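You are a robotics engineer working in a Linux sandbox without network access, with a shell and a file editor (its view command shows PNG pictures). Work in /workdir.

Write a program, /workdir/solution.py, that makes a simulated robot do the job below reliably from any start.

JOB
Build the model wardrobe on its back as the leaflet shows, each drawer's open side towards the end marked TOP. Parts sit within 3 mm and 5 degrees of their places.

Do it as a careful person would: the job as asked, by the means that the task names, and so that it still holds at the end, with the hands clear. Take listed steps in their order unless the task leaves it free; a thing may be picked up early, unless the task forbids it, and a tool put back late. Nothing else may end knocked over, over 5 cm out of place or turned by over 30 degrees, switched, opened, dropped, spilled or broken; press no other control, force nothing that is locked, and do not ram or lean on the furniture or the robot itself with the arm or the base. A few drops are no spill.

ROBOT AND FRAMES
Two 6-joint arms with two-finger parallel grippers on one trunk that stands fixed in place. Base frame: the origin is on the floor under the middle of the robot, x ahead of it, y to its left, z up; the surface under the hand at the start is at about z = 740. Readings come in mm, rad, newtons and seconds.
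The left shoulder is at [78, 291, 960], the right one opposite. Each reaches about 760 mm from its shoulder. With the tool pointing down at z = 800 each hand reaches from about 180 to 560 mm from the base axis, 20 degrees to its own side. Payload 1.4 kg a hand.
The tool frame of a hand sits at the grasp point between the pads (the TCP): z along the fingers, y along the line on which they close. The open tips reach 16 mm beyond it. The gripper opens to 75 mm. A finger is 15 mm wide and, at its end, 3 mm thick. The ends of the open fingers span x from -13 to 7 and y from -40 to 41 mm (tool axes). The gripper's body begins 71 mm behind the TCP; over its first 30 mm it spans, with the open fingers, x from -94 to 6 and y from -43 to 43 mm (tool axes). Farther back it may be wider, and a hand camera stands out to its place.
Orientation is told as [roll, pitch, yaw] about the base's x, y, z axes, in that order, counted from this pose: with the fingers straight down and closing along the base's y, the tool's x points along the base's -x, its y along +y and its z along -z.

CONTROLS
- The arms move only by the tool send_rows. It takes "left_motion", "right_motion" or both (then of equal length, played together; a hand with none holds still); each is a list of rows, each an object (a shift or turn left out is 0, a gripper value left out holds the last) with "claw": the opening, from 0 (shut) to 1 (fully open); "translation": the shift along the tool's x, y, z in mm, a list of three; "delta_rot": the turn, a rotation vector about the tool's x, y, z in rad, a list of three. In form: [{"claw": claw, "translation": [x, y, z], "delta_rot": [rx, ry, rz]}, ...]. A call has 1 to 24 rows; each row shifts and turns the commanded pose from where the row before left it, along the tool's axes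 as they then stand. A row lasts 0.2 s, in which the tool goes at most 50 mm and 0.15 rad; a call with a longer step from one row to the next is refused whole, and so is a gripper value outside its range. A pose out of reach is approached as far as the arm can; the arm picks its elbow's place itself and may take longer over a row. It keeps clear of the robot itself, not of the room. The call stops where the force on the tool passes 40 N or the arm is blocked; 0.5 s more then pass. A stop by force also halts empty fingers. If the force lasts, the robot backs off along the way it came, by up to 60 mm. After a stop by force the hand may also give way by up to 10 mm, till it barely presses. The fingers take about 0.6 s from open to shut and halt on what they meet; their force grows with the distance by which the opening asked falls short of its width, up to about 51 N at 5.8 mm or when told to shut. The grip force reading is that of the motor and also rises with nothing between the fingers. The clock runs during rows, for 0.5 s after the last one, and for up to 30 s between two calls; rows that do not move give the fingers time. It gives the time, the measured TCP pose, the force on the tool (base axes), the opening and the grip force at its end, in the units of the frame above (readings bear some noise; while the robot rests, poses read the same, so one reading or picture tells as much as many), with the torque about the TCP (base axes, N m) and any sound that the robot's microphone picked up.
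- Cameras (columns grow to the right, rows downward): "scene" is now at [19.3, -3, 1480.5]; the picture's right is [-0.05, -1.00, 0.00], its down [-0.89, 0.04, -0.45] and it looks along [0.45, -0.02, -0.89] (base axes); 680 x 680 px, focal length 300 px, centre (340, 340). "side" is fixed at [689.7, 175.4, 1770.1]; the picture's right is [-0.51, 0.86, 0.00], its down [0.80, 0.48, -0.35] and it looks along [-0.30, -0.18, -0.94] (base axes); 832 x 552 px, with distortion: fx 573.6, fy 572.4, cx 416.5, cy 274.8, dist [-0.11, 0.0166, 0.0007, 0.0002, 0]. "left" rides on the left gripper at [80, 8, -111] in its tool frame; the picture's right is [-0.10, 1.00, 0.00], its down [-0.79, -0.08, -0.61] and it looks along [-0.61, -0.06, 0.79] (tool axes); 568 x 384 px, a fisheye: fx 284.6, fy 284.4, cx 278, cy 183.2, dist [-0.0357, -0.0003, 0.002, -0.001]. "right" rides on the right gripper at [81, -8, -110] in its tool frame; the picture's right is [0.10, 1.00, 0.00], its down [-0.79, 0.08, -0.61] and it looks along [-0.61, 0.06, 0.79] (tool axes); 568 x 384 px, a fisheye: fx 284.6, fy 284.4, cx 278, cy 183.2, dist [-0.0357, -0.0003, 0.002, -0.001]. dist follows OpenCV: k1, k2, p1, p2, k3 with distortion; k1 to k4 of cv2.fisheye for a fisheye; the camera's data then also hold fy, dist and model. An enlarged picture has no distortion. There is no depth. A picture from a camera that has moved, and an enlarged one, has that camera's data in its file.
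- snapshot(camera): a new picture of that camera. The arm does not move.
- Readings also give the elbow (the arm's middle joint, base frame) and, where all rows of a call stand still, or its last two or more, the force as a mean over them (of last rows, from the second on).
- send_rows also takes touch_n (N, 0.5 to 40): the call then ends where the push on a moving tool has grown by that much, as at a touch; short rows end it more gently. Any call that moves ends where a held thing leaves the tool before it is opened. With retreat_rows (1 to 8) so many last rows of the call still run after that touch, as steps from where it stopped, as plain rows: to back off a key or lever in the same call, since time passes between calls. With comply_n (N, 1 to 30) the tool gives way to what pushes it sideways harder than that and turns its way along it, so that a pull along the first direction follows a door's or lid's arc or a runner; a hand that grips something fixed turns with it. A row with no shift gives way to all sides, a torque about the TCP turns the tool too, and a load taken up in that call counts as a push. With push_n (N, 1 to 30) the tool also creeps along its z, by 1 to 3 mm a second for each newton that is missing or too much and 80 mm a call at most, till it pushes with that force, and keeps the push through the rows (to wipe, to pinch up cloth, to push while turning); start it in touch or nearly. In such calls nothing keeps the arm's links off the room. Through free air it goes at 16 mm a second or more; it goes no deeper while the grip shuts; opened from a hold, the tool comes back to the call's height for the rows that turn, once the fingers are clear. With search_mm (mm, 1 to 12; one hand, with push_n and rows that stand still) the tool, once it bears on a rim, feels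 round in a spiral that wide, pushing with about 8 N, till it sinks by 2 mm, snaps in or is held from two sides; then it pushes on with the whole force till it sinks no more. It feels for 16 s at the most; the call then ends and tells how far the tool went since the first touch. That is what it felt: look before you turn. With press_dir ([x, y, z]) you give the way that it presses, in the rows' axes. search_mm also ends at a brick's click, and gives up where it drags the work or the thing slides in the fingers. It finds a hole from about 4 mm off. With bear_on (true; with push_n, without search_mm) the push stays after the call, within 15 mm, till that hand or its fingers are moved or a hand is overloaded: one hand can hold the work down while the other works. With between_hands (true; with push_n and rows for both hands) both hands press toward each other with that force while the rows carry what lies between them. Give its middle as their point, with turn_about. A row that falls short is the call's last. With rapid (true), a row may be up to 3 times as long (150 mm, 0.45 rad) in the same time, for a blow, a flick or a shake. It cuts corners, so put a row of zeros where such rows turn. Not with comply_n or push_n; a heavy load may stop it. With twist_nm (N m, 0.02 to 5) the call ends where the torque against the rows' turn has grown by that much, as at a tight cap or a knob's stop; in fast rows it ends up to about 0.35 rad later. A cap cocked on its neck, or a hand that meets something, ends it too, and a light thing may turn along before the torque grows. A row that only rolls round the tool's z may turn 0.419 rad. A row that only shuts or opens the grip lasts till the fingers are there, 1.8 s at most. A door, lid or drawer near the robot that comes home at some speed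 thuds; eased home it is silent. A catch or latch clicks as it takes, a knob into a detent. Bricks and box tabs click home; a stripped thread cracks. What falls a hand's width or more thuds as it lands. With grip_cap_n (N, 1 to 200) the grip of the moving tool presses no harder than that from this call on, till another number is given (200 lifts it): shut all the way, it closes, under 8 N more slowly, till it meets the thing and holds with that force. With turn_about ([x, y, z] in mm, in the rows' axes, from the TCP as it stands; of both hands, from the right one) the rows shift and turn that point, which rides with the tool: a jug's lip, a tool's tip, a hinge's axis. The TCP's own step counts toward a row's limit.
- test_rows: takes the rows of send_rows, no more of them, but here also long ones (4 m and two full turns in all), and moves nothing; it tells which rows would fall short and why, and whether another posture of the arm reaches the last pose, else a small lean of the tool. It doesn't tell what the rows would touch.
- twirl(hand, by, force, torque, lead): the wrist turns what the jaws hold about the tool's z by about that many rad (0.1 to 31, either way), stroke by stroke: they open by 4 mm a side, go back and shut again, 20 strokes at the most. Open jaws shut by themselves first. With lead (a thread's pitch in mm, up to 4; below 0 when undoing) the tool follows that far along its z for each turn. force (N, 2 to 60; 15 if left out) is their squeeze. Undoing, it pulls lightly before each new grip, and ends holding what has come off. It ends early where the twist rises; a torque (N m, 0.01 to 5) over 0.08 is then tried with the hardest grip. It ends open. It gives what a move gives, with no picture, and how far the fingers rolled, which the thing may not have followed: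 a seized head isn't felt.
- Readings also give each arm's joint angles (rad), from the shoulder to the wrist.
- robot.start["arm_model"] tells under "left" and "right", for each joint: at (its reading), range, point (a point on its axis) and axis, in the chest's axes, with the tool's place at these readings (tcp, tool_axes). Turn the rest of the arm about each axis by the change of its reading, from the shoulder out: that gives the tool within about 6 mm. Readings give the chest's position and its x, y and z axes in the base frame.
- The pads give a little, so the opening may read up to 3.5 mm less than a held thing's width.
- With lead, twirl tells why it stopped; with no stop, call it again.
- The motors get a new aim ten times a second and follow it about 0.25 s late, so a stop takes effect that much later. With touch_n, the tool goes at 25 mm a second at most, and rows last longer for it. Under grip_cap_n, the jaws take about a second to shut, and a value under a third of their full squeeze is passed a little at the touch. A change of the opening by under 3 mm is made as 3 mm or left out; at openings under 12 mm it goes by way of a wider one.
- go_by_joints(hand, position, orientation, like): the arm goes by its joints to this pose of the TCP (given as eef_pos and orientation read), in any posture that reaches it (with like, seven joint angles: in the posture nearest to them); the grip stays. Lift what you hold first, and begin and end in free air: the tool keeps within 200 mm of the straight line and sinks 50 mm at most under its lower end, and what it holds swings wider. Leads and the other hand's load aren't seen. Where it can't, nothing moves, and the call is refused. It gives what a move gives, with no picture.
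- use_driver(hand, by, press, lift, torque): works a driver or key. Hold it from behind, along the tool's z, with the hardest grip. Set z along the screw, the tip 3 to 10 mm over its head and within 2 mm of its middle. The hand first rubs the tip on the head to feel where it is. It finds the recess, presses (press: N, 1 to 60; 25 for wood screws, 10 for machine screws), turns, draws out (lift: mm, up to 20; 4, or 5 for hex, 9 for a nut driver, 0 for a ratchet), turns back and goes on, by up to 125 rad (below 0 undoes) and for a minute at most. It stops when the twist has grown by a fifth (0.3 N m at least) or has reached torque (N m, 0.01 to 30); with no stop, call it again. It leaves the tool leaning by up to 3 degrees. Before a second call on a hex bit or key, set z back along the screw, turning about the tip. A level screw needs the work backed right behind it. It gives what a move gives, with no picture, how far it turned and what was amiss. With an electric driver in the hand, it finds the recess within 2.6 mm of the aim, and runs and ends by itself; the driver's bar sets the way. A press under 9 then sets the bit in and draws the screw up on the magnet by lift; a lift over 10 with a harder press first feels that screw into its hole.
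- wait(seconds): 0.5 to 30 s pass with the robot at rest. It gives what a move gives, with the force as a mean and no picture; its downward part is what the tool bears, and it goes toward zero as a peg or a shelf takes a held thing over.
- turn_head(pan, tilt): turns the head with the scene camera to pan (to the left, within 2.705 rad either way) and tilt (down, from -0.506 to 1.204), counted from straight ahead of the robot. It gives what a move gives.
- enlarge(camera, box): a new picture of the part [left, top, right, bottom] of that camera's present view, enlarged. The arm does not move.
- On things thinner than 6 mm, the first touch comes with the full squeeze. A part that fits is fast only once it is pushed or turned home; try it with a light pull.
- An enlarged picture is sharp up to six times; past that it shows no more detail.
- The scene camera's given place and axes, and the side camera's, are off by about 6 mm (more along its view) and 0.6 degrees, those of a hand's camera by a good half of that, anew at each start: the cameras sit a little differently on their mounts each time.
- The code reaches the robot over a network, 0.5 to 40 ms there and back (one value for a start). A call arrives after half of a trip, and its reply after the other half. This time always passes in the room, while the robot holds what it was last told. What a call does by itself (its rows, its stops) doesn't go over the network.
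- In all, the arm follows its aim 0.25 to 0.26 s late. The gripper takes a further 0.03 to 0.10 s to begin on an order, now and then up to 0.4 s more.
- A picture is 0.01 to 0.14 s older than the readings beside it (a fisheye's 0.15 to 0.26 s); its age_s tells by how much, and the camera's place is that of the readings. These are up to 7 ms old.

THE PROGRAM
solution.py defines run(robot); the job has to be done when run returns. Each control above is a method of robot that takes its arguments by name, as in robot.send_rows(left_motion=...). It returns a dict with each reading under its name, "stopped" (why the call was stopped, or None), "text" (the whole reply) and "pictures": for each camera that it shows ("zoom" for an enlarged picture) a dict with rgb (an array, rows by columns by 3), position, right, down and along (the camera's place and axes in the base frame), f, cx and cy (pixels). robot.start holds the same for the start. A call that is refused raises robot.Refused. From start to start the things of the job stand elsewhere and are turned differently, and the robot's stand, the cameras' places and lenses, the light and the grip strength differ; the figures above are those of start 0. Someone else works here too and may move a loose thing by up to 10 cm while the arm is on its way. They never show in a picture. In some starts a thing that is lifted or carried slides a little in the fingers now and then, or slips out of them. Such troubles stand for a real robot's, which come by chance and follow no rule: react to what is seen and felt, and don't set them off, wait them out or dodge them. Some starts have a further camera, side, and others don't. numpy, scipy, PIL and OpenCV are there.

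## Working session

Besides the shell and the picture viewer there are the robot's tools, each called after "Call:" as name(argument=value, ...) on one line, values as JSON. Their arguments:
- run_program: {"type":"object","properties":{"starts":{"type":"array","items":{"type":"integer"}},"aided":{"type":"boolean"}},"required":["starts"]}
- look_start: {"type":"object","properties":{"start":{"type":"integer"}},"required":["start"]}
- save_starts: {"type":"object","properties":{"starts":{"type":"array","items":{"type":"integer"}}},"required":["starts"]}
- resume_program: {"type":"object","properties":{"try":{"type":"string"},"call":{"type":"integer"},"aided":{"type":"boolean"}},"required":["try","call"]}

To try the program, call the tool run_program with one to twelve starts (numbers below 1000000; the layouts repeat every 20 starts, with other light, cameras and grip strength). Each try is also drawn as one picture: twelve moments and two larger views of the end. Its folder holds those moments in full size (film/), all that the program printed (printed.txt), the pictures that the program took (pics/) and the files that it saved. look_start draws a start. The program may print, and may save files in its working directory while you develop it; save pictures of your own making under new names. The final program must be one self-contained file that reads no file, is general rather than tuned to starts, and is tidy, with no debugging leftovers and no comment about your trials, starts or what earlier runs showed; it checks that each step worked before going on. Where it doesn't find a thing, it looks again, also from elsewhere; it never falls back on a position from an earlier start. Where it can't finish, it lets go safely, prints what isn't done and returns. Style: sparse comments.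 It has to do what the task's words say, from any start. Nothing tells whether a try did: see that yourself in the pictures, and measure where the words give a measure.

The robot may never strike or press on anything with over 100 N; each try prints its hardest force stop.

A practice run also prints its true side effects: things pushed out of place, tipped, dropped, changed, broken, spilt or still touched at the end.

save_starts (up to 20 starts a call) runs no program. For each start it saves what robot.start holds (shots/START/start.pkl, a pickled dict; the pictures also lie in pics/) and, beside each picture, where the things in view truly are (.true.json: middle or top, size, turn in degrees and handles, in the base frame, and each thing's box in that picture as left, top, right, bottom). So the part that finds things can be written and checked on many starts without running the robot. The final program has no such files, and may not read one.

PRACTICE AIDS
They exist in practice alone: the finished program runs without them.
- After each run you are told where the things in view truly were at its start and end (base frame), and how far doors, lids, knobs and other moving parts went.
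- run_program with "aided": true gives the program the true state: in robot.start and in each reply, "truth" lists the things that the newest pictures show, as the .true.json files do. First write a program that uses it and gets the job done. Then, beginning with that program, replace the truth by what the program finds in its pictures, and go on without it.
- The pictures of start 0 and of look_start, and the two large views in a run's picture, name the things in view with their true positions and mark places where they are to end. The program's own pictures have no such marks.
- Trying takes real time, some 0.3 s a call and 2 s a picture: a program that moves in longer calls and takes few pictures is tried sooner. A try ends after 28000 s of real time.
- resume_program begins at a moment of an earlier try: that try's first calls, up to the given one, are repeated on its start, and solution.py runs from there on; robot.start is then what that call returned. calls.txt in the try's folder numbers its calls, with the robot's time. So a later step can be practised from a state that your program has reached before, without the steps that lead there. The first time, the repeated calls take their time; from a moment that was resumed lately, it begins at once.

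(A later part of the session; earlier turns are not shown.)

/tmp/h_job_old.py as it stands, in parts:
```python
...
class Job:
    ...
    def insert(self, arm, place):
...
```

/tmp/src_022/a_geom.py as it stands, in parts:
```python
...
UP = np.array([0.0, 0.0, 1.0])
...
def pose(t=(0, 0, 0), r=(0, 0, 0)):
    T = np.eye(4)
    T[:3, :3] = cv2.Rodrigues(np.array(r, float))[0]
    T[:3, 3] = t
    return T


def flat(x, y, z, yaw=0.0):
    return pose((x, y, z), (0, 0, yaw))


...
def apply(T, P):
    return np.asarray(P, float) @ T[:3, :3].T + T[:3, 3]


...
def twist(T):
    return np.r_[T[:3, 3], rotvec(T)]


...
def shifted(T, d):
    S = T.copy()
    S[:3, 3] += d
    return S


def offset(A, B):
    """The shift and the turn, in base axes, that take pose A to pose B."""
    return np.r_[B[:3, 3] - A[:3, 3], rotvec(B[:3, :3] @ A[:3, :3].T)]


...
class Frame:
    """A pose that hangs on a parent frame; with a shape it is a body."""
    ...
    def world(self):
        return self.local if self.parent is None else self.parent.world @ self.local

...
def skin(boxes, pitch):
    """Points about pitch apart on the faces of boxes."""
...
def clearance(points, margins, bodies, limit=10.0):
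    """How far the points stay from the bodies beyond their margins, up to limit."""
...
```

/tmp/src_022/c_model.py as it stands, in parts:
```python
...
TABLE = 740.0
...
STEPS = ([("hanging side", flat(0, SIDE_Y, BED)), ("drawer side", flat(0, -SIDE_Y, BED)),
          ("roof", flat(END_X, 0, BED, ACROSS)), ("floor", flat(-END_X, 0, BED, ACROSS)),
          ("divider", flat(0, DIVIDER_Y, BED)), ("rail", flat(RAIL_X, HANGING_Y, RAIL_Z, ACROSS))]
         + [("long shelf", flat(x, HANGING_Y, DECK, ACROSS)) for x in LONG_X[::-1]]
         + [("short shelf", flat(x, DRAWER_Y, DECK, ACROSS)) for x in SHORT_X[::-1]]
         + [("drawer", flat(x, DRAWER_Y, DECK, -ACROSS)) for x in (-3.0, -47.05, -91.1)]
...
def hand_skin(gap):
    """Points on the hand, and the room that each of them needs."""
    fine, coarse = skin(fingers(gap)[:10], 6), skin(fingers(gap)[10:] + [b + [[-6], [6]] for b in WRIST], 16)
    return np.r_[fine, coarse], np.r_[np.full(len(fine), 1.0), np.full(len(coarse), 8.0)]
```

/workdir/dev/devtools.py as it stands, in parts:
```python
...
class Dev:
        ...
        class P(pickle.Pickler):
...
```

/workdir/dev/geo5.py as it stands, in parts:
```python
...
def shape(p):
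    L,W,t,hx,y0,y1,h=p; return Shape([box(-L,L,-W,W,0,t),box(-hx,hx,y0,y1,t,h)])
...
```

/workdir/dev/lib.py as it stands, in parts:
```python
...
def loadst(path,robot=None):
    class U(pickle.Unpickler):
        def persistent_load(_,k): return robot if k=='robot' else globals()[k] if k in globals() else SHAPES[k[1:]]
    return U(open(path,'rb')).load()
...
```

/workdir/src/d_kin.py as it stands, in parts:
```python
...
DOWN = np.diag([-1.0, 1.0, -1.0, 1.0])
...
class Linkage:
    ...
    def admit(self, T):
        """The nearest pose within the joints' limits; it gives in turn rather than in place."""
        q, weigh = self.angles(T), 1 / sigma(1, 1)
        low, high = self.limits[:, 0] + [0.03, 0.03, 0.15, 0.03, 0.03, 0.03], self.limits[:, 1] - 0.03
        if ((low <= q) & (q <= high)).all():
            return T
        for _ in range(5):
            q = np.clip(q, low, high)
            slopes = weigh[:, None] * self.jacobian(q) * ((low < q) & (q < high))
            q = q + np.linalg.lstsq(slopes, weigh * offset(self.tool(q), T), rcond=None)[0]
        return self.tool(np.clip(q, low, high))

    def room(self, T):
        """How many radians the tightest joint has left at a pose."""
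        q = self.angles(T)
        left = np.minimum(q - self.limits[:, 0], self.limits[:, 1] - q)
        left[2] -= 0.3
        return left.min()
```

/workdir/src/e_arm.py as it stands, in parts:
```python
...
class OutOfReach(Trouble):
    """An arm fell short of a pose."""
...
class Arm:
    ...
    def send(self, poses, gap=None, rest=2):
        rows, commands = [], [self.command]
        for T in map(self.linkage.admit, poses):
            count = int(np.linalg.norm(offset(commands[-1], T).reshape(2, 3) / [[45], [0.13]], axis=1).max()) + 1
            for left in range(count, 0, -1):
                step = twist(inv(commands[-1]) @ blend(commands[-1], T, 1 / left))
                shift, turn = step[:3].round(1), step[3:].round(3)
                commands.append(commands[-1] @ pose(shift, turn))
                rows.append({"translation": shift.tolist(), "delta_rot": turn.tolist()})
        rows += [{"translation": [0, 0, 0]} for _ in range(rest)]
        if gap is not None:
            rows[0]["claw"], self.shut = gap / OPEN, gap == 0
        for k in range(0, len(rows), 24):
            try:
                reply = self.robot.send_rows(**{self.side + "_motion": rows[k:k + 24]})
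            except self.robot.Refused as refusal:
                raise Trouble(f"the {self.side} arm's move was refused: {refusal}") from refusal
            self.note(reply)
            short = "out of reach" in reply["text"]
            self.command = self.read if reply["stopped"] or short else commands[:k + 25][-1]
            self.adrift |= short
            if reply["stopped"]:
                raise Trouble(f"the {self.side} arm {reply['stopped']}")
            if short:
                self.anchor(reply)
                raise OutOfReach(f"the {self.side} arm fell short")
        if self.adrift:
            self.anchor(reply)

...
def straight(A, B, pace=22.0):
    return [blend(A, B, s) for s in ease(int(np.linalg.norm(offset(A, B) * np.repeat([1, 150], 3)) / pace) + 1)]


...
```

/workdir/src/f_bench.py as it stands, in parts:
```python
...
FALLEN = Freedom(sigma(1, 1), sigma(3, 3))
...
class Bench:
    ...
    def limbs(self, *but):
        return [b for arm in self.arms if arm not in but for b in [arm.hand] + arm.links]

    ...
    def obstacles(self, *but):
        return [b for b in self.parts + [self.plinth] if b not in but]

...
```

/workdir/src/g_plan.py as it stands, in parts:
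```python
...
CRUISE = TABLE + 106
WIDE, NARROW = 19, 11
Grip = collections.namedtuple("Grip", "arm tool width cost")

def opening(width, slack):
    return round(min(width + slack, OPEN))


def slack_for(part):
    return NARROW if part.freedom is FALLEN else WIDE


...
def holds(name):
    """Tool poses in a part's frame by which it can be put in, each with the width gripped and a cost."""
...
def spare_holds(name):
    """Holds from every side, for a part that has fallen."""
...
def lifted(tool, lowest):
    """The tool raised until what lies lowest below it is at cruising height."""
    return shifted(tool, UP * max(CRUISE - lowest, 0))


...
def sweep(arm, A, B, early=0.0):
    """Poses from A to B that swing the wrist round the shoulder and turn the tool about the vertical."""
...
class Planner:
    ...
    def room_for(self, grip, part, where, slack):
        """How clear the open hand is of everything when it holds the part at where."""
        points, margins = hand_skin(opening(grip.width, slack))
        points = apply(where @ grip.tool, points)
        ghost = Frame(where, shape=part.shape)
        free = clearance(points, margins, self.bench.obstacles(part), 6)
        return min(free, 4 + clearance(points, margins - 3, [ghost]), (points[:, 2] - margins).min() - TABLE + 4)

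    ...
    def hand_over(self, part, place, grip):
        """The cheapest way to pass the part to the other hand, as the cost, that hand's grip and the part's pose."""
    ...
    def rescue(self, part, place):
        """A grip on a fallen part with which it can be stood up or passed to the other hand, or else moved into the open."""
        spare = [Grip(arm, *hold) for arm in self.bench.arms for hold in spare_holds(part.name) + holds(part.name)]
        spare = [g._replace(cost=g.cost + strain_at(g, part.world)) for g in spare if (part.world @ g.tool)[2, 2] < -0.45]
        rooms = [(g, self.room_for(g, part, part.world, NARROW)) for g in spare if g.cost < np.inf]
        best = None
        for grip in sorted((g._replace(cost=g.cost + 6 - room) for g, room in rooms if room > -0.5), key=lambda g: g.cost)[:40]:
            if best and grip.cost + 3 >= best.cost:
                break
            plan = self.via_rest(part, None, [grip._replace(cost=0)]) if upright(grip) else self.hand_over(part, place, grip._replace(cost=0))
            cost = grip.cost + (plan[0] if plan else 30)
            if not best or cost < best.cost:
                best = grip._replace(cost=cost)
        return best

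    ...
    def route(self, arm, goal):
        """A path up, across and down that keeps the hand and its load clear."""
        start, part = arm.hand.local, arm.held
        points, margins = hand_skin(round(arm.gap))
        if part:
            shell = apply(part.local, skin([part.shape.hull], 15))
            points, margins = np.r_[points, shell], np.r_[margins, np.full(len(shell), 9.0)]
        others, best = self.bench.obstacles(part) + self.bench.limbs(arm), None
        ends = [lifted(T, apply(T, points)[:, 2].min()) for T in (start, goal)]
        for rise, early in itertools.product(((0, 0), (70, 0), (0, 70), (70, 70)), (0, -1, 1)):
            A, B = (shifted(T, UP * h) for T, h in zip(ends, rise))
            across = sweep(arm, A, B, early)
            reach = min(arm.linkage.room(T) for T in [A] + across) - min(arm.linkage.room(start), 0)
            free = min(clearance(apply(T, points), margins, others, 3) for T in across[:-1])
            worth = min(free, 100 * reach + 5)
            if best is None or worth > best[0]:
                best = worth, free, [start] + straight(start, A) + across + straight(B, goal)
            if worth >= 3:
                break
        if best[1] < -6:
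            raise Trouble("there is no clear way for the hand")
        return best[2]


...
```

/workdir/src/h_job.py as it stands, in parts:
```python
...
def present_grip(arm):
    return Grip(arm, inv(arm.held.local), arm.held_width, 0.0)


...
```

```bash
cd /workdir; cat dev/lib.py | head -80; ls runs/023_start12 | sed 's/[0-9]\+/N/g' | sort | uniq -c; head -c 900 runs/023_start12/calls.txt; du -sh runs/*; df -h . | tail -1; cat dev/resc2.py
```

```text
import json,glob,sys,pickle,time
import numpy as np,cv2
np.set_printoptions(suppress=True,precision=2,linewidth=200)
for _f in sorted(glob.glob('/workdir/src/*.py')): exec(compile(open(_f).read(),_f,'exec'))
def loadpic(f):
    c=json.load(open(f.replace('.png','.json'))); c['rgb']=cv2.imread(f)[:,:,::-1].copy()
    for k in('position','right','down','along'): c[k]=np.array(c[k])
    return c
def overlay(view,wanted,bodies,scale=1):
    im=cv2.resize(np.clip(view.rgb,0,255).astype(np.uint8)[:,:,::-1],None,fx=scale,fy=scale,interpolation=cv2.INTER_CUBIC).copy()
    p=Probes(view,wanted,bodies,4)
    if len(p.local):
        miss,worth=p.match(np.zeros(len(p.local)),1.0)
        for uv,m,w in zip(p.uv,miss,worth):
            c=(0,255,0) if abs(m)<1 and w>0.1 else (0,0,255)
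            cv2.circle(im,tuple(np.round(((uv+0.5)*scale-0.5)*16).astype(int)),16,c,-1,cv2.LINE_AA,4)
    return im
def montage(ims,cols,path,size=None):
    size=size or max(max(i.shape[:2]) for i in ims); rows=-(-len(ims)//cols)
    W=np.zeros((rows*size,cols*size,3),np.uint8)
    for i,im in enumerate(ims):
        k=size/max(im.shape[:2]); im=cv2.resize(im,None,fx=k,fy=k,interpolation=cv2.INTER_AREA)
        W[(i//cols)*size:(i//cols)*size+im.shape[0],(i%cols)*size:(i%cols)*size+im.shape[1]]=im
    cv2.imwrite(path,W)
def plot(series,path,cols=2,w=700,h=220):
    """series: list of (title,[y or (x,y) arrays])"""
    rows=-(-len(series)//cols); W=np.full((rows*h,cols*w,3),255,np.uint8); C=[(200,0,0),(0,150,0),(0,0,220),(0,140,200),(150,0,150),(100,100,100)]
    for i,(title,ys) in enumerate(series):
        ys=[(np.array(y[0],float),np.array(y[1],float)) if isinstance(y,tuple) else (np.arange(len(y)),np.array(y,float)) for y in ys]
        x0,x1=min(np.nanmin(x) for x,y in ys),max(np.nanmax(x) for x,y in ys); y0,y1=min(np.nanmin(y) for x,y in ys),max(np.nanmax(y) for x,y in ys)
        ox,oy=(i%cols)*w,(i//cols)*h
        cv2.rectangle(W,(ox+50,oy+18),(ox+w-8,oy+h-16),(180,180,180))
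        for k,(x,y) in enumerate(ys):
            ok=np.isfinite(y); P=np.c_[ox+50+(x[ok]-x0)/(x1-x0+1e-9)*(w-58),oy+h-16-(y[ok]-y0)/(y1-y0+1e-9)*(h-34)].astype(np.int32)
            cv2.polylines(W,[P],False,C[k%6],1,cv2.LINE_AA)
            for p in P: cv2.circle(W,tuple(p),2,C[k%6],-1)
        for t,p in((title,(ox+55,oy+13)),(f'{y1:.3g}',(ox+2,oy+26)),(f'{y0:.3g}',(ox+2,oy+h-16)),(f'{x0:.3g}',(ox+50,oy+h-3)),(f'{x1:.3g}',(ox+w-45,oy+h-3))): cv2.putText(W,t,p,0,0.42,(0,0,0),1,cv2.LINE_AA)
    cv2.imwrite(path,W)
class _Dev:
    def __getattr__(s,k): return lambda *a,**kw: None
dev=_Dev()
def loadst(path,robot=None):
    class U(pickle.Unpickler):
        def persistent_load(_,k): return robot if k=='robot' else globals()[k] if k in globals() else SHAPES[k[1:]]
    return U(open(path,'rb')).load()
def scatter(panels,path,cols=3,w=460,h=300,grid=5):
    rows=-(-len(panels)//cols); W=np.full((rows*h,cols*w,3),255,np.uint8); C=[(200,0,0),(0,150,0),(0,0,220),(0,140,200),(150,0,150),(100,100,100),(200,200,0),(0,0,0)]
    for i,(t,x,y,c,xl,yl) in enumerate(panels):
        ox,oy=(i%cols)*w,(i//cols)*h; X=lambda v:int(ox+10+(v-xl[0])/(xl[1]-xl[0])*(w-20)); Y=lambda v:int(oy+h-10-(v-yl[0])/(yl[1]-yl[0])*(h-20))
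        for g in np.arange(-40,40)*grid:
            if yl[0]<=g<=yl[1]: cv2.line(W,(X(xl[0]),Y(g)),(X(xl[1]),Y(g)),(220,220,220) if g else (0,0,0))
        if xl[0]<0<xl[1]: cv2.line(W,(X(0),Y(yl[0])),(X(0),Y(yl[1])),(0,0,0))
        for a,b,k in zip(np.clip(x,*xl),np.clip(y,*yl),c): cv2.circle(W,(X(a),Y(b)),2,C[int(k)%8],-1)
        cv2.putText(W,f'{t} x{xl} y{yl}',(ox+12,oy+20),0,0.45,(0,0,0))
    cv2.imwrite(path,W)
class Replay:
    """A robot that hands out the saved pictures of a run from call n on."""
    def __init__(s,run,n): s.run,s.n=run,n
    def enlarge(s,**kw):
        f=sorted(glob.glob(s.run+'/pics/*_zoom.png'),key=lambda f:int(f.split('/')[-1].split('_')[0]))[s.n]; s.n+=1
        return {'pictures':{'zoom':loadpic(f)}}
def replay(run,n,off=0):
    """Redo the observation that ended with call n; gives bench, arm, views, fit."""
    robot=Replay(run,0); bench,arm,points,suspects,learn,robot.n=loadst('%s/st%04d.pkl'%(run,n),robot)
    def overhead(points):
        pic=robot.enlarge()['pictures']['zoom']; bench.head.local=camera_pose(pic); return View(pic,bench.eye)
    bench.overhead=overhead
    fit=bench.observe(arm,points,suspects,learn)
    return bench,arm,[p.view for p in fit.probes],fit
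def zoom(run,call):
    fs=sorted(glob.glob(run+'/pics/*_zoom.png'),key=lambda f:int(f.split('/')[-1].split('_')[0]))
    calls=[int(l.split()[0]) for l in open(run+'/calls.txt') if 'enlarge' in l]
    calls=calls[-len(fs):]
    return fs[int(np.argmin(np.abs(np.array(calls)-call)))]
      1 calls.txt
     10 ckN.pkl
      1 film
      1 film.png
      7 iN.jpg
      1 log.txt
     32 oN.jpg
      1 pics
      1 printed.txt
      1 solution.py
     32 stN.pkl
1 4.4 s send_rows
2 7.4 s send_rows
3 8.4 s turn_head
4 8.5 s snapshot
5 8.6 s enlarge
6 8.6 s enlarge
7 8.7 s enlarge
8 8.7 s enlarge
9 8.8 s enlarge
10 8.9 s enlarge
11 44.2 s send_rows
12 44.2 s enlarge
13 44.3 s enlarge
14 44.4 s enlarge
15 48.8 s send_rows
16 48.9 s enlarge
17 48.9 s enlarge
18 54.1 s send_rows
19 54.2 s enlarge
20 54.2 s enlarge
21 56.5 s send_rows
22 62.0 s send_rows
23 64.1 s send_rows
24 64.2 s enlarge
25 64.2 s enlarge
26 66.6 s send_rows
27 67.6 s send_rows
28 68.5 s send_rows
29 68.5 s enlarge
30 68.6 s enlarge
31 70.0 s send_rows
32 70.0 s enlarge
33 70.1 s enlarge
34 71.7 s send_rows
35 73.4 s send_rows
36 76.5 s send_rows
37 77.5 s send_rows
38 78.2 s go_by_joints
39 79.4 s send_rows
40 81.1 s send_rows
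41 82.8 s send_rows
42 82.9 s enlarge
43 85.8 s send_rows
44 85.8 s enlarge
45 85.9 s enlarge
46 88.2 s send_rows
47 89.2 s send_rows
48 89.2 s enlarge
49 863M	runs/020_start29
972M	runs/020_start3
1.1G	runs/020_start4
720M	runs/022_start10
787M	runs/022_start6
986M	runs/022_start7
369M	runs/022_start8
178M	runs/023_start12
728M	runs/023_start13
1.5G	runs/023_start15
920M	runs/023_start17
/dev/vda        252G   11G   71G  14% /
import sys; sys.path.insert(0,'/workdir/dev')
from resc1 import *
rng=np.random.default_rng(int(sys.argv[1]))
for step in map(int,sys.argv[2:]):
    for k in range(200):
        job=load(cks[min(step,14)]); b=job.bench
        name,place=STEPS[step]
        part=next(p for p in b.parts if p.name==name and p.place is None)
        a=part.world[:2,3]; c=(b.back.world@place)[:2,3]; xy=a+(c-a)*rng.random()+rng.normal(size=2)*40
        half=block(name)[1]; roll=168 if name=='door' else 0 if name=='rail' else rng.choice([-90,90])
        z=8 if name=='door' else half[1]
        ok=False
        for floor in (0,DECK):
            T=lie(*xy,TABLE+floor+z+.1,rng.uniform(0,360),roll); b.lay(part,T)
            pts=apply(part.world,skin([part.shape.hull],8))
            if clearance(pts,np.zeros(len(pts)),b.obstacles(part),10)>0.01 and (floor==0 or np.abs(apply(inv(b.back.world),T[:3,3])[:2]).max()<100): ok=True; break
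        if ok: break
    trial(cks[min(step,14)],step,T)
```

```bash
cd /workdir; cat dev/resc1.py; ls runs/023_start12/ck*; grep -E "CHECKPOINT|TROUBLE|PASS|PLAN|DROP|identify" runs/023_start12/log.txt | cut -c1-170
```

```text
import sys; sys.path.insert(0,'/workdir/dev')
from lib import *
def load(p):
    job=loadst(p); b=job.bench
    for p in b.parts+b.missing: p.tumbled=False
    for a in b.arms: a.parked=False
    return job
def show(g): return None if g is None else (g.arm.side,round(g.cost,1),g.width,g.tool[:3,3].round(0),g.tool[:3,2].round(2),g.tool[:3,1].round(2))
def trial(ck,step,T):
    job=load(ck); b=job.bench; P=job.planner
    name,place=STEPS[step]
    part=next(p for p in b.parts if p.name==name and p.place is None)
    b.lay(part,T); part.step=step
    t=time.time(); g=P.first_grip(part,place)
    print(name,T[:3,3],'%.1fs'%(time.time()-t),show(g),g and upright(g))
    for k in range(4):
        if g is None: return
        t=time.time()
        if upright(g) and P.grips(part,P.goals(part,place),NARROW,[g._replace(cost=0)]): print('   insert'); return
        plan=not upright(g) and P.hand_over(part,place,g._replace(cost=0))
        if plan: g=plan[1]; print('   pass %.1fs'%(time.time()-t),round(plan[0],1),show(g),plan[2][:3,3],plan[2][:3,2]); continue
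        try: spot=P.resting_spot(part,place,g)
        except Trouble as e: print('   ',e); return
        part.rest(None,LYING if spot[2,2]>.5 else FALLEN,spot); g=P.first_grip(part,place); print('   rest %.1fs'%(time.time()-t),spot[:3,3],spot[:3,2],show(g))
run='/workdir/runs/022_start6/'
cks={}
for l in open(run+'log.txt'):
    if 'CHECKPOINT' in l: cks.setdefault(int(l.split('CHECKPOINT')[1].replace('[',' ').replace('(',' ').replace(',',' ').split()[0]),run+'ck%04d.pkl'%int(l.split()[0]))
print({k:v[-8:-4] for k,v in cks.items()})
job=load(cks[1]); print([(p.name,p.world[:2,3].round(),round(heading(p.world)/DEG)) for p in job.bench.parts if p.parent is None])
B=job.bench.back.world
def lie(x,y,z,yaw,roll=90): return flat(x,y,z,yaw*DEG)@pose(r=(roll*DEG,0,0))
x,y=B[:2,3]
if __name__=='__main__':
  trial(cks[1],1,lie(x,y,TABLE+DECK+4.5,10))
  trial(cks[1],1,lie(x,y,TABLE+DECK+4.5,10,-90))
  trial(cks[1],1,lie(x,y-20,TABLE+DECK+4.5,170))
  trial(cks[6],6,lie(260,200,TABLE+2.9,30))
  trial(cks[8],8,lie(260,-200,TABLE+2.9,70))
  trial(cks[5],5,lie(260,200,TABLE+4,70,0))
  trial(cks[12],12,lie(280,-400,TABLE+18.3,70))
  trial(cks[12],12,lie(280,-400,TABLE+18.3,70,-90))
  trial(cks[12],15,lie(280,250,TABLE+8,70,168))
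runs/023_start12/ck0000.pkl
runs/023_start12/ck0065.pkl
runs/023_start12/ck0084.pkl
runs/023_start12/ck0108.pkl
runs/023_start12/ck0145.pkl
runs/023_start12/ck0154.pkl
runs/023_start12/ck0157.pkl
runs/023_start12/ck0165.pkl
runs/023_start12/ck0168.pkl
runs/023_start12/ck0176.pkl
   0    0   1 DROPS [0, 5, 7, 9, 12, 15]
   0    0   1 CHECKPOINT [0 0]
  65  185  37 CHECKPOINT [0 0]
  65  185  38 PLAN hanging side left 1.58 [-2.55  0.   56.87] [ 0.17  0.   -0.98] [0. 1. 0.]
  81  215  40 DROP hanging side 9 13
  84  221  40 TROUBLE (dev) dropped
  84  221  40 CHECKPOINT [0 1]
 104  267  53 identify hanging side 1.00/60 0.89/40 [383.71  29.55 759.71   4.45 124.94 125.3 ]
 108  278  53 CHECKPOINT [0 0]
 108  283  59 PLAN hanging side right 11.05 [-24.73  13.8   33.95] [-0.34 -0.94  0.  ] [0. 0. 1.]
 135  339  63 PASS 2.36 [24.    0.   55.9   0.    3.14  0.  ] [301.59 -27.29 893.93  -0.09  -1.04  -2.44]
 145  366  65 TROUBLE the hanging side lies another way round
 145  366  65 CHECKPOINT [0 1]
 154  386  66 CHECKPOINT [0 0]
 154  387  66 PASS 7.29 [-49.02   0.    57.33   0.     2.79   0.  ] [416.07 -92.3  932.44   1.64  -0.82  -1.54]
 157  398  69 TROUBLE there is no clear way for the hand
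 157  398  69 CHECKPOINT [0 1]
 165  414  69 CHECKPOINT [0 0]
 165  414  70 PASS 7.23 [-49.02   0.    57.33   0.     2.79   0.  ] [416.06 -92.31 932.3    1.64  -0.82  -1.54]
 168  424  72 TROUBLE there is no clear way for the hand
 168  424  73 CHECKPOINT [0 1]
 176  442  73 CHECKPOINT [0 0]
 176  443  73 PASS 7.22 [-49.02   0.    57.33   0.     2.79   0.  ] [416.07 -92.34 932.29   1.64  -0.82  -1.54]
 179  454  76 TROUBLE there is no clear way for the hand
```

```bash
cd /workdir; for r in 13 15 17; do echo == $r; grep -E "CHECKPOINT|TROUBLE|PASS|DROP|identify|SKIP" runs/023_start$r/log.txt | grep -B3 -A0 "no hand" | grep -E "identify|no hand|CHECK" | cut -c1-150 | awk '!s[$4 $5 $6 $7 $8 $9]++' | head -20; done
```

```text
== 13
 744 1416 144 CHECKPOINT [8 1]
 764 1456 157 identify short shelf 0.96/54 1.00/20 [ 436.71  -98.47  757.8     5.51 -125.08 -124.26]
 783 1491 161 CHECKPOINT [8 0]
 783 1492 162 TROUBLE no hand can take the short shelf where it is
== 15
 881 1639 219 CHECKPOINT [9 1]
 899 1665 229 identify short shelf 0.99/126 1.00/36 [ 252.97 -293.95  743.58   89.95   -2.11   -2.46]
 902 1670 230 CHECKPOINT [9 0]
 902 1671 231 TROUBLE no hand can take the short shelf where it is
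1028 1840 268 identify short shelf 0.00/0 1.00/14 [ 301.2  -150.89  760.79   -2.4    17.73  177.91]
1035 1856 274 identify short shelf 1.00/47 0.72/18 [282.74 -50.77 788.85  83.28  39.76 -42.28]
1055 1880 278 CHECKPOINT [11  0]
1055 1882 279 CHECKPOINT [11  1]
== 17
 699 1293 122 CHECKPOINT [8 1]
 718 1329 134 identify short shelf 0.98/110 1.00/41 [ 482.11 -226.2   750.61   74.6   -60.53  -60.77]
 721 1338 135 CHECKPOINT [8 0]
 721 1340 137 TROUBLE no hand can take the short shelf where it is
 808 1507 159 CHECKPOINT [10  1]
 826 1534 170 identify short shelf 0.99/106 1.00/32 [ 427.94 -373.26  742.47    7.64 -123.53 -123.46]
 829 1539 171 CHECKPOINT [10  0]
```

```bash
cd /workdir; cp -r src /tmp/src_023b; cat > dev/resc3.py <<'E'
import sys; sys.path.insert(0,'/workdir/dev')
from lib import *
for ck in sys.argv[1:]:
    job=loadst('/workdir/runs/'+ck); b=job.bench; P=job.planner
    part=next(p for p in b.parts if p.tumbled and p.place is None)
    print(ck,part.name,part.world[:3,3],part.world[:3,0],part.world[:3,1],part.world[:3,2])
    print('  near',[(p.name,p.world[:3,3].round()) for p in b.parts if p is not part and clearance(apply(part.world,skin([part.shape.hull],8)),np.zeros(len(skin([part.shape.hull],8))),[p],30)<25])
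    spare=[Grip(arm,*h) for arm in b.arms for h in spare_holds(part.name)+holds(part.name)]
    spare=[g for g in spare if (part.world@g.tool)[2,2]<-0.45]
    rows=[]
    for g in spare:
        tool=part.world@g.tool
        r=min(g.arm.linkage.room(tool),g.arm.linkage.room(lifted(tool,part.world[2,3])))
        if r>-0.3:
            pts,mar=hand_skin(opening(g.width,NARROW)); pts=apply(tool,pts)
            fs=[(round(clearance(pts,mar,[o],6),1),o.name) for o in b.obstacles(part)]
            own=4+clearance(pts,mar-3,[Frame(part.world,shape=part.shape)])
            rows.append((round(r,2),round(g.arm.linkage.room(tool),2),min(fs,key=lambda f:f[0]),round(own,1),round((pts[:,2]-mar).min()-TABLE+4,1),g.arm.side,g.width,tool[:3,2].round(2),g.tool[:3,3].round()))
    rows.sort(key=lambda r:-min(r[0]*20,r[2][0],r[3],r[4]))
    for r in rows[:6]: print('   ',*r)
E
OMP_NUM_THREADS=1 timeout 500 python3 dev/resc3.py 023_start13/ck0783.pkl 023_start15/ck0902.pkl 023_start17/ck0721.pkl 023_start17/ck0829.pkl 023_start15/ck1055.pkl
```

```text
023_start13/ck0783.pkl short shelf [436.65 -98.4  757.85] [-1.   -0.09  0.  ] [ 0. -0.  1.] [-0.09  1.    0.  ]
  near [('roof', array([476., -14., 748.])), ('long shelf', array([433.,  25., 754.])), ('drawer side', array([ 366., -133.,  747.])), ('back', array([362., -24., 740.])), ('divider', array([364., -46., 748.]))]
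    0.79 1.02 (np.float64(-10.7), 'drawer side') 11.7 18.8 right 52.6 [ 0.34  0.03 -0.94] [-27.  15.  26.]
    0.12 0.37 (np.float64(-10.7), 'drawer side') 11.7 18.7 right 52.6 [-0.  0. -1.] [-30.  14.  26.]
    0.78 1.02 (np.float64(-10.7), 'drawer side') 11.7 20.0 right 52.6 [ 0.34  0.03 -0.94] [-27.  17.  26.]
    0.11 0.36 (np.float64(-10.7), 'drawer side') 11.7 19.9 right 52.6 [-0.  0. -1.] [-30.  15.  26.]
    0.19 0.45 (np.float64(-10.7), 'drawer side') 11.7 18.7 right 52.6 [-0.  0. -1.] [-22.  14.  26.]
    0.19 0.44 (np.float64(-10.7), 'drawer side') 11.7 19.9 right 52.6 [-0.  0. -1.] [-22.  15.  26.]
023_start15/ck0902.pkl short shelf [ 252.97 -293.95  743.58] [ 1.   -0.05 -0.  ] [0. 0. 1.] [-0.05 -1.    0.  ]
  near []
    0.47 0.47 (np.float64(-9.1), 'drawer') 11.7 1.7 right 52.6 [-0.35  0.02 -0.94] [-29.  15.  26.]
    0.46 0.47 (np.float64(-9.1), 'drawer') 11.7 2.9 right 52.6 [-0.35  0.02 -0.94] [-29.  16.  26.]
    0.28 0.28 (np.float64(-9.5), 'drawer') 11.7 4.4 right 52.6 [-0. -0. -1.] [ 7. 14. 26.]
    0.46 0.5 (np.float64(-9.6), 'drawer') 11.7 2.9 right 52.6 [-0.35  0.02 -0.94] [-21.  16.  26.]
    0.35 0.35 (np.float64(-9.6), 'drawer') 11.7 4.4 right 52.6 [-0. -0. -1.] [22. 14. 26.]
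    0.43 0.61 (np.float64(-9.7), 'drawer') 11.7 2.8 right 52.6 [-0.35  0.02 -0.94] [ 2. 16. 26.]
023_start17/ck0721.pkl short shelf [ 482.11 -226.2   750.61] [ 0.2  -0.98 -0.  ] [-0. -0.  1.] [-0.98 -0.2  -0.  ]
  near [('right rack', array([ 468., -235.,  740.])), ('short shelf', array([ 396., -295.,  748.])), ('short shelf', array([ 542., -254.,  748.]))]
    0.42 0.42 (np.float64(-1.1), 'right rack') 11.7 12.7 right 52.6 [-0.07  0.34 -0.94] [-4. 17. 26.]
    0.42 0.42 (np.float64(-1.2), 'right rack') 11.7 11.5 right 52.6 [-0.07  0.34 -0.94] [-4. 15. 26.]
    0.43 0.43 (np.float64(-1.3), 'right rack') 11.7 12.8 right 52.6 [ 0.07 -0.33 -0.94] [-19.  17.  26.]
    0.44 0.44 (np.float64(-1.7), 'right rack') 11.7 12.7 right 52.6 [-0.07  0.34 -0.94] [-11.  17.  26.]
    0.43 0.43 (np.float64(-2.0), 'right rack') 11.7 11.6 right 52.6 [ 0.07 -0.33 -0.94] [-19.  15.  26.]
    0.44 0.44 (np.float64(-2.2), 'right rack') 11.7 11.5 right 52.6 [-0.07  0.34 -0.94] [-11.  15.  26.]
023_start17/ck0829.pkl short shelf [ 482.3  -226.31  750.31] [ 0.2  -0.98 -0.  ] [-0. -0.  1.] [-0.98 -0.2  -0.  ]
  near [('right rack', array([ 468., -235.,  740.])), ('short shelf', array([ 542., -254.,  748.]))]
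    0.42 0.42 (np.float64(-1.1), 'right rack') 11.7 11.1 right 52.6 [-0.07  0.34 -0.94] [-4. 15. 26.]
    0.42 0.42 (np.float64(-1.1), 'right rack') 11.7 12.3 right 52.6 [-0.07  0.34 -0.94] [-4. 17. 26.]
    0.43 0.43 (np.float64(-1.4), 'right rack') 11.7 12.4 right 52.6 [ 0.07 -0.33 -0.94] [-19.  17.  26.]
    0.44 0.44 (np.float64(-1.6), 'right rack') 11.7 12.4 right 52.6 [-0.07  0.34 -0.94] [-11.  17.  26.]
    0.43 0.43 (np.float64(-2.1), 'right rack') 11.7 11.2 right 52.6 [ 0.07 -0.33 -0.94] [-19.  15.  26.]
    0.44 0.44 (np.float64(-2.6), 'right rack') 11.7 11.2 right 52.6 [-0.07  0.34 -0.94] [-11.  15.  26.]
023_start15/ck1055.pkl short shelf [ 253.29 -294.18  743.54] [ 1.   -0.05 -0.  ] [0. 0. 1.] [-0.05 -1.    0.  ]
  near []
    0.35 0.35 (np.float64(-9.0), 'drawer') 11.7 4.5 right 52.6 [-0. -0. -1.] [22. 14. 26.]
    0.32 0.32 (np.float64(-9.2), 'drawer') 11.7 4.5 right 52.6 [-0. -0. -1.] [14. 14. 26.]
    0.46 0.46 (np.float64(-9.3), 'drawer') 11.7 2.8 right 52.6 [-0.34  0.01 -0.94] [-29.  16.  26.]
    0.38 0.38 (np.float64(-9.3), 'drawer') 11.7 4.5 right 52.6 [-0. -0. -1.] [30. 14. 26.]
    0.41 0.68 (np.float64(-9.4), 'drawer') 11.7 1.6 right 52.6 [-0.34  0.01 -0.94] [18. 15. 26.]
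    0.38 0.73 (np.float64(-9.5), 'drawer') 11.7 2.8 right 52.6 [-0.34  0.01 -0.94] [33. 16. 26.]
```

```bash
cd /workdir; python3 - <<'E'
import re
p='src/g_plan.py'; s=open(p).read()
s=s.replace('''WIDE, NARROW = 19, 11
''','''WIDE, NARROW, TIGHT = 19, 11, 8
''')
s=s.replace("return NARROW if part.freedom is FALLEN else WIDE","return TIGHT if part.freedom is FALLEN else WIDE")
s=s.replace("rooms = [(g, self.room_for(g, part, part.world, NARROW)) for g in spare if g.cost < np.inf]","rooms = [(g, self.room_for(g, part, part.world, slack_for(part))) for g in spare if g.cost < np.inf]")
s=s.replace("for g, room in rooms if room > -0.5)","for g, room in rooms if room > -1)")
old=s[s.index("        ends = [lifted(T, apply(T, points)[:, 2].min()) for T in (start, goal)]"):s.index("        if best[1] < -6:")]
new='''        first, last = [lifted(T, apply(T, points)[:, 2].min()) for T in (start, goal)]
        detours = [(0, 0, 0), (70, 0, 0), (0, 70, 0), (70, 70, 0), (70, 0, 80), (130, 50, 80), (130, 130, 0)]
        for (up, over, behind), early in itertools.product(detours, (0, -1, 1)):
            A, B = shifted(first, UP * up), shifted(last, UP * over) @ pose((0, 0, -behind))
            across = sweep(arm, A, B, early) + straight(B, last) * (behind > 0)
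            reach = min(arm.linkage.room(T) for T in [A] + across) - min(arm.linkage.room(start), 0)
            free = min(clearance(apply(T, points), margins, others, 3) for T in across[:-1])
            worth = min(free, 100 * reach + 5)
            if best is None or worth > best[0]:
                best = worth, free, [start] + straight(start, A) + across + straight(across[-1], goal)
            if worth >= 3:
                break
'''
s=s.replace(old,new)
open(p,'w').write(s)
p='src/d_kin.py'; s=open(p).read()
s=s.replace("q = q + np.linalg.lstsq(slopes, weigh * offset(self.tool(q), T), rcond=None)[0]","q = q + np.clip(np.linalg.lstsq(slopes, weigh * offset(self.tool(q), T), rcond=None)[0], -0.15, 0.15)")
open(p,'w').write(s)
E
cat > dev/route1.py <<'E'
import sys; sys.path.insert(0,'/workdir/dev')
from lib import *
job=loadst('/workdir/runs/023_start12/ck0157.pkl'); b=job.bench; P=job.planner
giver=next(a for a in b.arms if a.held); part=giver.held
place=STEPS[part.step][1]
cost,grip,where=P.hand_over(part,place,present_grip(giver))
print(cost,twist(grip.tool),twist(where),twist(part.world))
arm=grip.arm; tool=part.world@grip.tool; way=part.world[:3,2]
arm.gap=opening(grip.width,WIDE)
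goal=shifted(tool,way*(54+27))
t=time.time(); path=P.route(arm,goal); print(time.time()-t,len(path))
pts,mar=hand_skin(round(arm.gap)); others=b.obstacles()+b.limbs(arm)
for T in path[::2]+path[-1:]: print(T[:3,3].round(),round(arm.linkage.room(T),2),round(clearance(apply(T,pts),mar,others,20),1))
# admit
rng=np.random.default_rng(0); L=arm.linkage
for d in (20,60,120,200,400):
    T=flat(520+d,-291,900)@DOWN; S=L.admit(T); print(d,round(L.room(T),2),offset(T,S))
E
OMP_NUM_THREADS=1 timeout 500 python3 dev/route1.py
```

```text
7.232901760530426 [-49.02   0.    57.33   0.     2.79   0.  ] [416.06 -92.31 932.3    1.64  -0.82  -1.54] [416.59 -99.88 926.17   1.6   -0.84  -1.54]Traceback (most recent call last):
  File "/workdir/dev/route1.py", line 11, in <module>
    t=time.time(); path=P.route(arm,goal); print(time.time()-t,len(path))
                        ~~~~~~~^^^^^^^^^^
  File "/workdir/src/g_plan.py", line 271, in route
    raise Trouble("there is no clear way for the hand")
lib.Trouble: there is no clear way for the hand
```

```bash
cd /workdir; cat > dev/route2.py <<'E'
exec(open('/workdir/dev/route1.py').read().split("t=time.time()")[0])
print('way',way,'tool z',tool[:3,2],'tool at',tool[:3,3],'giver',giver.hand.local[:3,3],giver.hand.local[:3,2], 'start',arm.hand.local[:3,3])
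pts,mar=hand_skin(round(arm.gap)); others=b.obstacles()+b.limbs(arm)
def cl(T): return [(round(clearance(apply(T,pts),mar,[o],20),1),o.name) for o in others if clearance(apply(T,pts),mar,[o],20)<15]
print('goal',cl(goal))
for up,over,behind in [(0,0,0),(70,0,80),(130,50,80),(130,130,0)]:
    A=shifted(arm.hand.local,UP*up); B=shifted(goal,UP*over)@pose((0,0,-behind))
    print(up,over,behind)
    for T in sweep(arm,A,B,0)[::2]+[B]: print('  ',T[:3,3].round(),T[:3,2].round(1),round(arm.linkage.room(T),2),cl(T))
E
OMP_NUM_THREADS=1 timeout 500 python3 dev/route2.py | sed 's/np.float64//g' | cut -c1-150
```

```text
7.232901760530426 [-49.02   0.    57.33   0.     2.79   0.  ] [416.06 -92.31 932.3    1.64  -0.82  -1.54] [416.59 -99.88 926.17   1.6   -0.84  -1.54]
way [-1.   -0.07  0.  ] tool z [ 0.96 -0.23 -0.18] tool at [356.41 -61.96 951.29] giver [ 385.07 -131.78  925.55] [-0.02  0.19 -0.98] start [ 249.54  
goal [((-1.1), '')]
0 0 0
   [257. 515. 997.] [-0.  0. -1.] 0.15 []
   [277. 505. 989.] [-0.   0.1 -1. ] 0.2 []
   [302. 490. 981.] [-0.   0.2 -1. ] 0.27 []
   [331. 468. 972.] [-0.   0.3 -1. ] 0.36 []
   [361. 437. 964.] [ 0.   0.4 -0.9] 0.45 []
   [390. 397. 957.] [ 0.1  0.4 -0.9] 0.56 []
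   [415. 346. 952.] [ 0.3  0.5 -0.8] 0.68 []
   [431. 287. 949.] [ 0.4  0.5 -0.7] 0.81 []
   [436. 223. 947.] [ 0.6  0.5 -0.7] 0.74 []
   [428. 156. 946.] [ 0.7  0.4 -0.6] 0.64 [((5.2), 'hanging side')]
   [408.  93. 947.] [ 0.8  0.3 -0.5] 0.55 [((-10.7), 'hanging side')]
   [378.  37. 948.] [ 0.9  0.1 -0.4] 0.48 [((-12.2), 'hanging side')]
   [343.  -9. 949.] [ 1.  -0.  -0.3] 0.42 [((-1.6), 'hanging side')]
   [307. -44. 950.] [ 1.  -0.1 -0.2] 0.38 [((12.4), '')]
   [276. -68. 951.] [ 1.  -0.2 -0.2] 0.36 [((-1.1), '')]
   [276. -68. 951.] [ 1.  -0.2 -0.2] 0.36 [((-1.1), '')]
70 0 80
   [ 258.  514. 1066.] [-0.  0. -1.] -0.15 []
   [ 279.  501. 1055.] [-0.   0.1 -1. ] -0.07 []
   [ 304.  481. 1044.] [-0.   0.2 -1. ] 0.01 []
   [ 331.  454. 1031.] [-0.   0.3 -1. ] 0.11 []
   [ 358.  418. 1019.] [ 0.   0.4 -0.9] 0.21 []
   [ 382.  372. 1008.] [ 0.1  0.4 -0.9] 0.32 []
   [399. 318. 998.] [ 0.3  0.5 -0.8] 0.44 []
   [406. 258. 990.] [ 0.4  0.5 -0.7] 0.56 []
   [400. 194. 983.] [ 0.6  0.5 -0.7] 0.68 []
   [381. 132. 978.] [ 0.7  0.4 -0.6] 0.59 [((-2.9), 'hanging side')]
   [352.  76. 974.] [ 0.8  0.3 -0.5] 0.49 [((-7.0), 'hanging side')]
   [314.  29. 971.] [ 0.9  0.1 -0.4] 0.39 [((13.7), 'hanging side')]
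   [272.  -8. 969.] [ 1.  -0.  -0.3] 0.31 [((7.8), '')]
   [232. -34. 967.] [ 1.  -0.1 -0.2] 0.24 [((-9.5), '')]
   [199. -50. 966.] [ 1.  -0.2 -0.2] 0.19 [((-17.8), '')]
   [199. -50. 966.] [ 1.  -0.2 -0.2] 0.19 [((-17.8), '')]
130 50 80
   [ 258.  514. 1126.] [-0.  0. -1.] -0.49 []
   [ 279.  501. 1115.] [-0.   0.1 -1. ] -0.38 []
   [ 304.  481. 1102.] [-0.   0.2 -1. ] -0.27 []
   [ 331.  454. 1089.] [-0.   0.3 -1. ] -0.15 []
   [ 358.  418. 1076.] [ 0.   0.4 -0.9] -0.03 []
   [ 382.  372. 1064.] [ 0.1  0.4 -0.9] 0.09 []
   [ 399.  318. 1054.] [ 0.3  0.5 -0.8] 0.22 []
   [ 406.  258. 1044.] [ 0.4  0.5 -0.7] 0.34 []
   [ 400.  194. 1037.] [ 0.6  0.5 -0.7] 0.47 []
   [ 381.  132. 1031.] [ 0.7  0.4 -0.6] 0.59 []
   [ 352.   76. 1026.] [ 0.8  0.3 -0.5] 0.49 []
   [ 314.   29. 1022.] [ 0.9  0.1 -0.4] 0.39 []
   [ 272.   -8. 1020.] [ 1.  -0.  -0.3] 0.31 []
   [ 232.  -34. 1017.] [ 1.  -0.1 -0.2] 0.24 []
   [ 199.  -50. 1016.] [ 1.  -0.2 -0.2] 0.19 []
   [ 199.  -50. 1016.] [ 1.  -0.2 -0.2] 0.19 []
130 130 0
   [ 257.  515. 1127.] [-0.  0. -1.] -0.51 []
   [ 277.  505. 1119.] [-0.   0.1 -1. ] -0.42 []
   [ 302.  490. 1111.] [-0.   0.2 -1. ] -0.32 []
   [ 331.  468. 1102.] [-0.   0.3 -1. ] -0.21 []
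   [ 361.  437. 1094.] [ 0.   0.4 -0.9] -0.09 []
   [ 390.  397. 1087.] [ 0.1  0.4 -0.9] 0.03 []
   [ 415.  346. 1082.] [ 0.3  0.5 -0.8] 0.16 []
   [ 431.  287. 1079.] [ 0.4  0.5 -0.7] 0.3 []
   [ 436.  223. 1077.] [ 0.6  0.5 -0.7] 0.45 []
   [ 428.  156. 1076.] [ 0.7  0.4 -0.6] 0.62 []
   [ 408.   93. 1077.] [ 0.8  0.3 -0.5] 0.55 []
   [ 378.   37. 1078.] [ 0.9  0.1 -0.4] 0.48 [((6.8), '')]
   [ 343.   -9. 1079.] [ 1.  -0.  -0.3] 0.42 []
   [ 307.  -44. 1080.] [ 1.  -0.1 -0.2] 0.38 []
   [ 276.  -68. 1081.] [ 1.  -0.2 -0.2] 0.36 []
   [ 276.  -68. 1081.] [ 1.  -0.2 -0.2] 0.36 []
```

```bash
cd /workdir; python3 - <<'E'
p='src/g_plan.py'; s=open(p).read()
old=s[s.index("        first, last = [lifted(T, apply"):s.index("            reach = min(arm.linkage.room(T) for T in [A] + across)")]
new='''        first, last = [lifted(T, apply(T, points)[:, 2].min()) for T in (start, goal)]
        for over, up, early in itertools.product((0, 70, 140), (0, 70), (0, -1, 1)):
            A, B = shifted(first, UP * up), shifted(last, UP * over)
            across = sweep(arm, A, B, early) + straight(B, last) * (over > 0)
'''
s=s.replace(old,new).replace("straight(across[-1], goal)","straight(last, goal)")
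open(p,'w').write(s)
E
OMP_NUM_THREADS=1 timeout 500 python3 dev/route1.py | tail -22;  sed -n '/def route/,/return best\[2\]/p' src/g_plan.py
```

```text
[325. 417. 989.] 0.16 20
[340. 376. 985.] 0.16 20
[349. 333. 983.] 0.16 20
[352. 291. 983.] 0.14 20
[351. 252. 985.] 0.12 20
[350. 214. 992.] 0.11 20
[ 350.  174. 1003.] 0.13 20
[ 349.  128. 1018.] 0.19 10.2
[ 343.   76. 1037.] 0.35 9.8
[ 328.   22. 1056.] 0.42 20
[ 304.  -28. 1076.] 0.35 20
[ 276.  -68. 1091.] 0.36 20
[ 276.  -68. 1058.] 0.36 20
[ 276.  -68. 1009.] 0.36 20
[276. -68. 965.] 0.36 -1.1
[276. -68. 951.] 0.36 -1.1
[276. -68. 951.] 0.36 -1.1
20 -2.99 [-215.19  241.96 -194.98    0.17    0.32    0.23]
60 -3.31 [-235.94  265.17 -200.5     0.27    0.2     0.17]
120 -4.8 [-233.12  188.76  150.45   -0.39   -0.39    0.03]
200 -5.25 [-305.09  238.77    1.32    0.02   -0.19    0.09]
400 -6.98 [-469.02  269.14   -2.94    0.2    -0.41    0.28]
    def route(self, arm, goal):
        """A path up, across and down that keeps the hand and its load clear."""
        start, part = arm.hand.local, arm.held
        points, margins = hand_skin(round(arm.gap))
        if part:
            shell = apply(part.local, skin([part.shape.hull], 15))
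            points, margins = np.r_[points, shell], np.r_[margins, np.full(len(shell), 9.0)]
        others, best = self.bench.obstacles(part) + self.bench.limbs(arm), None
        first, last = [lifted(T, apply(T, points)[:, 2].min()) for T in (start, goal)]
        for over, up, early in itertools.product((0, 70, 140), (0, 70), (0, -1, 1)):
            A, B = shifted(first, UP * up), shifted(last, UP * over)
            across = sweep(arm, A, B, early) + straight(B, last) * (over > 0)
            reach = min(arm.linkage.room(T) for T in [A] + across) - min(arm.linkage.room(start), 0)
            free = min(clearance(apply(T, points), margins, others, 3) for T in across[:-1])
            worth = min(free, 100 * reach + 5)
            if best is None or worth > best[0]:
                best = worth, free, [start] + straight(start, A) + across + straight(last, goal)
            if worth >= 3:
                break
        if best[1] < -6:
            raise Trouble("there is no clear way for the hand")
        return best[2]
```

```bash
cd /workdir; grep -h "identify" runs/02[23]*/log.txt | cut -c14-120
```

```text
 identify hanging side 1.00/60 0.89/40 [383.71  29.55 759.71   4.45 124.94 125.3 ]
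 identify divider 0.98/129 0.98/137 [378.6  -59.54 785.19   2.73 -17.54  -2.6 ]
 identify long shelf 1.00/54 1.00/26 [ 339.3   164.3   765.41   16.78 -119.15 -119.24]
 identify short shelf 0.96/54 1.00/20 [ 436.71  -98.47  757.8     5.51 -125.08 -124.26]
 identify drawer 1.00/89 0.98/53 [ 432.1  -140.7   769.1     1.39  109.53 -125.37]
 identify rail 0.91/64 0.60/12 [369.45 -10.16 764.46  -3.23 -11.82 -28.91]
 identify rail 1.00/66 0.58/18 [370.46  -8.72 756.05   0.01   0.93 -26.31]
 identify rail 0.67/16 0.60/6 [377.64 -14.25 748.3    2.37   4.23 -27.15]
 identify rail 1.00/52 0.54/14 [368.53  -8.77 760.59  -3.01 -13.33 -29.06]
 identify rail 0.95/56 0.44/8 [365.29  -8.73 767.53  -4.95 -21.12 -30.43]
 identify rail 0.97/61 0.55/16 [372.1   -9.46 755.77   1.     3.07 -25.84]
 identify rail 0.82/14 0.25/2 [377.62 -13.68 746.55   1.03   5.28 -26.68]
 identify rail 0.79/23 0.64/7 [380.02 -11.65 748.    10.99  -3.84 154.73]
 identify rail 0.96/66 0.63/12 [367.41  -9.75 767.79 -22.8    3.86 148.81]
 identify rail 0.97/64 0.66/19 [370.7   -9.39 758.31   0.31   4.19 -25.61]
 identify short shelf 0.99/126 1.00/36 [ 252.97 -293.95  743.58   89.95   -2.11   -2.46]
 identify short shelf 0.58/42 0.58/18 [ 335.14 -127.53  790.06    8.13   -0.78   -1.12]
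 identify short shelf 0.00/0 1.00/14 [ 301.2  -150.89  760.79   -2.4    17.73  177.91]
 identify short shelf 1.00/47 0.72/18 [282.74 -50.77 788.85  83.28  39.76 -42.28]
 identify short shelf 0.98/110 1.00/41 [ 482.11 -226.2   750.61   74.6   -60.53  -60.77]
 identify short shelf 0.99/106 1.00/32 [ 427.94 -373.26  742.47    7.64 -123.53 -123.46]
```

```bash
cd /workdir; python3 - <<'E'
p='src/e_arm.py'; s=open(p).read()
s=s.replace('''        for T in map(self.linkage.admit, poses):
''','''        if any(self.linkage.room(T) < -0.6 for T in poses):
            raise OutOfReach(f"the {self.side} arm can't go that way")
        for T in map(self.linkage.admit, poses):
''')
open(p,'w').write(s)
E
echo '{"upto":17,"limit":4200}' > dev/cfg.json; dev/build.sh dev/devtools.py; python3 dev/names.py | tail -5; rm -rf runs/020_*
```

```text
2546 solution.py
unused local place in fetch
unused globals ['DRAWER_Y']
unknown attrs []
unused methods ['__getattr__', 'beside', 'call', 'late', 'lookup', 'persistent_id', 'persistent_load', 'point']
unread attrs ['cut', 'job', 'last', 'n']
```

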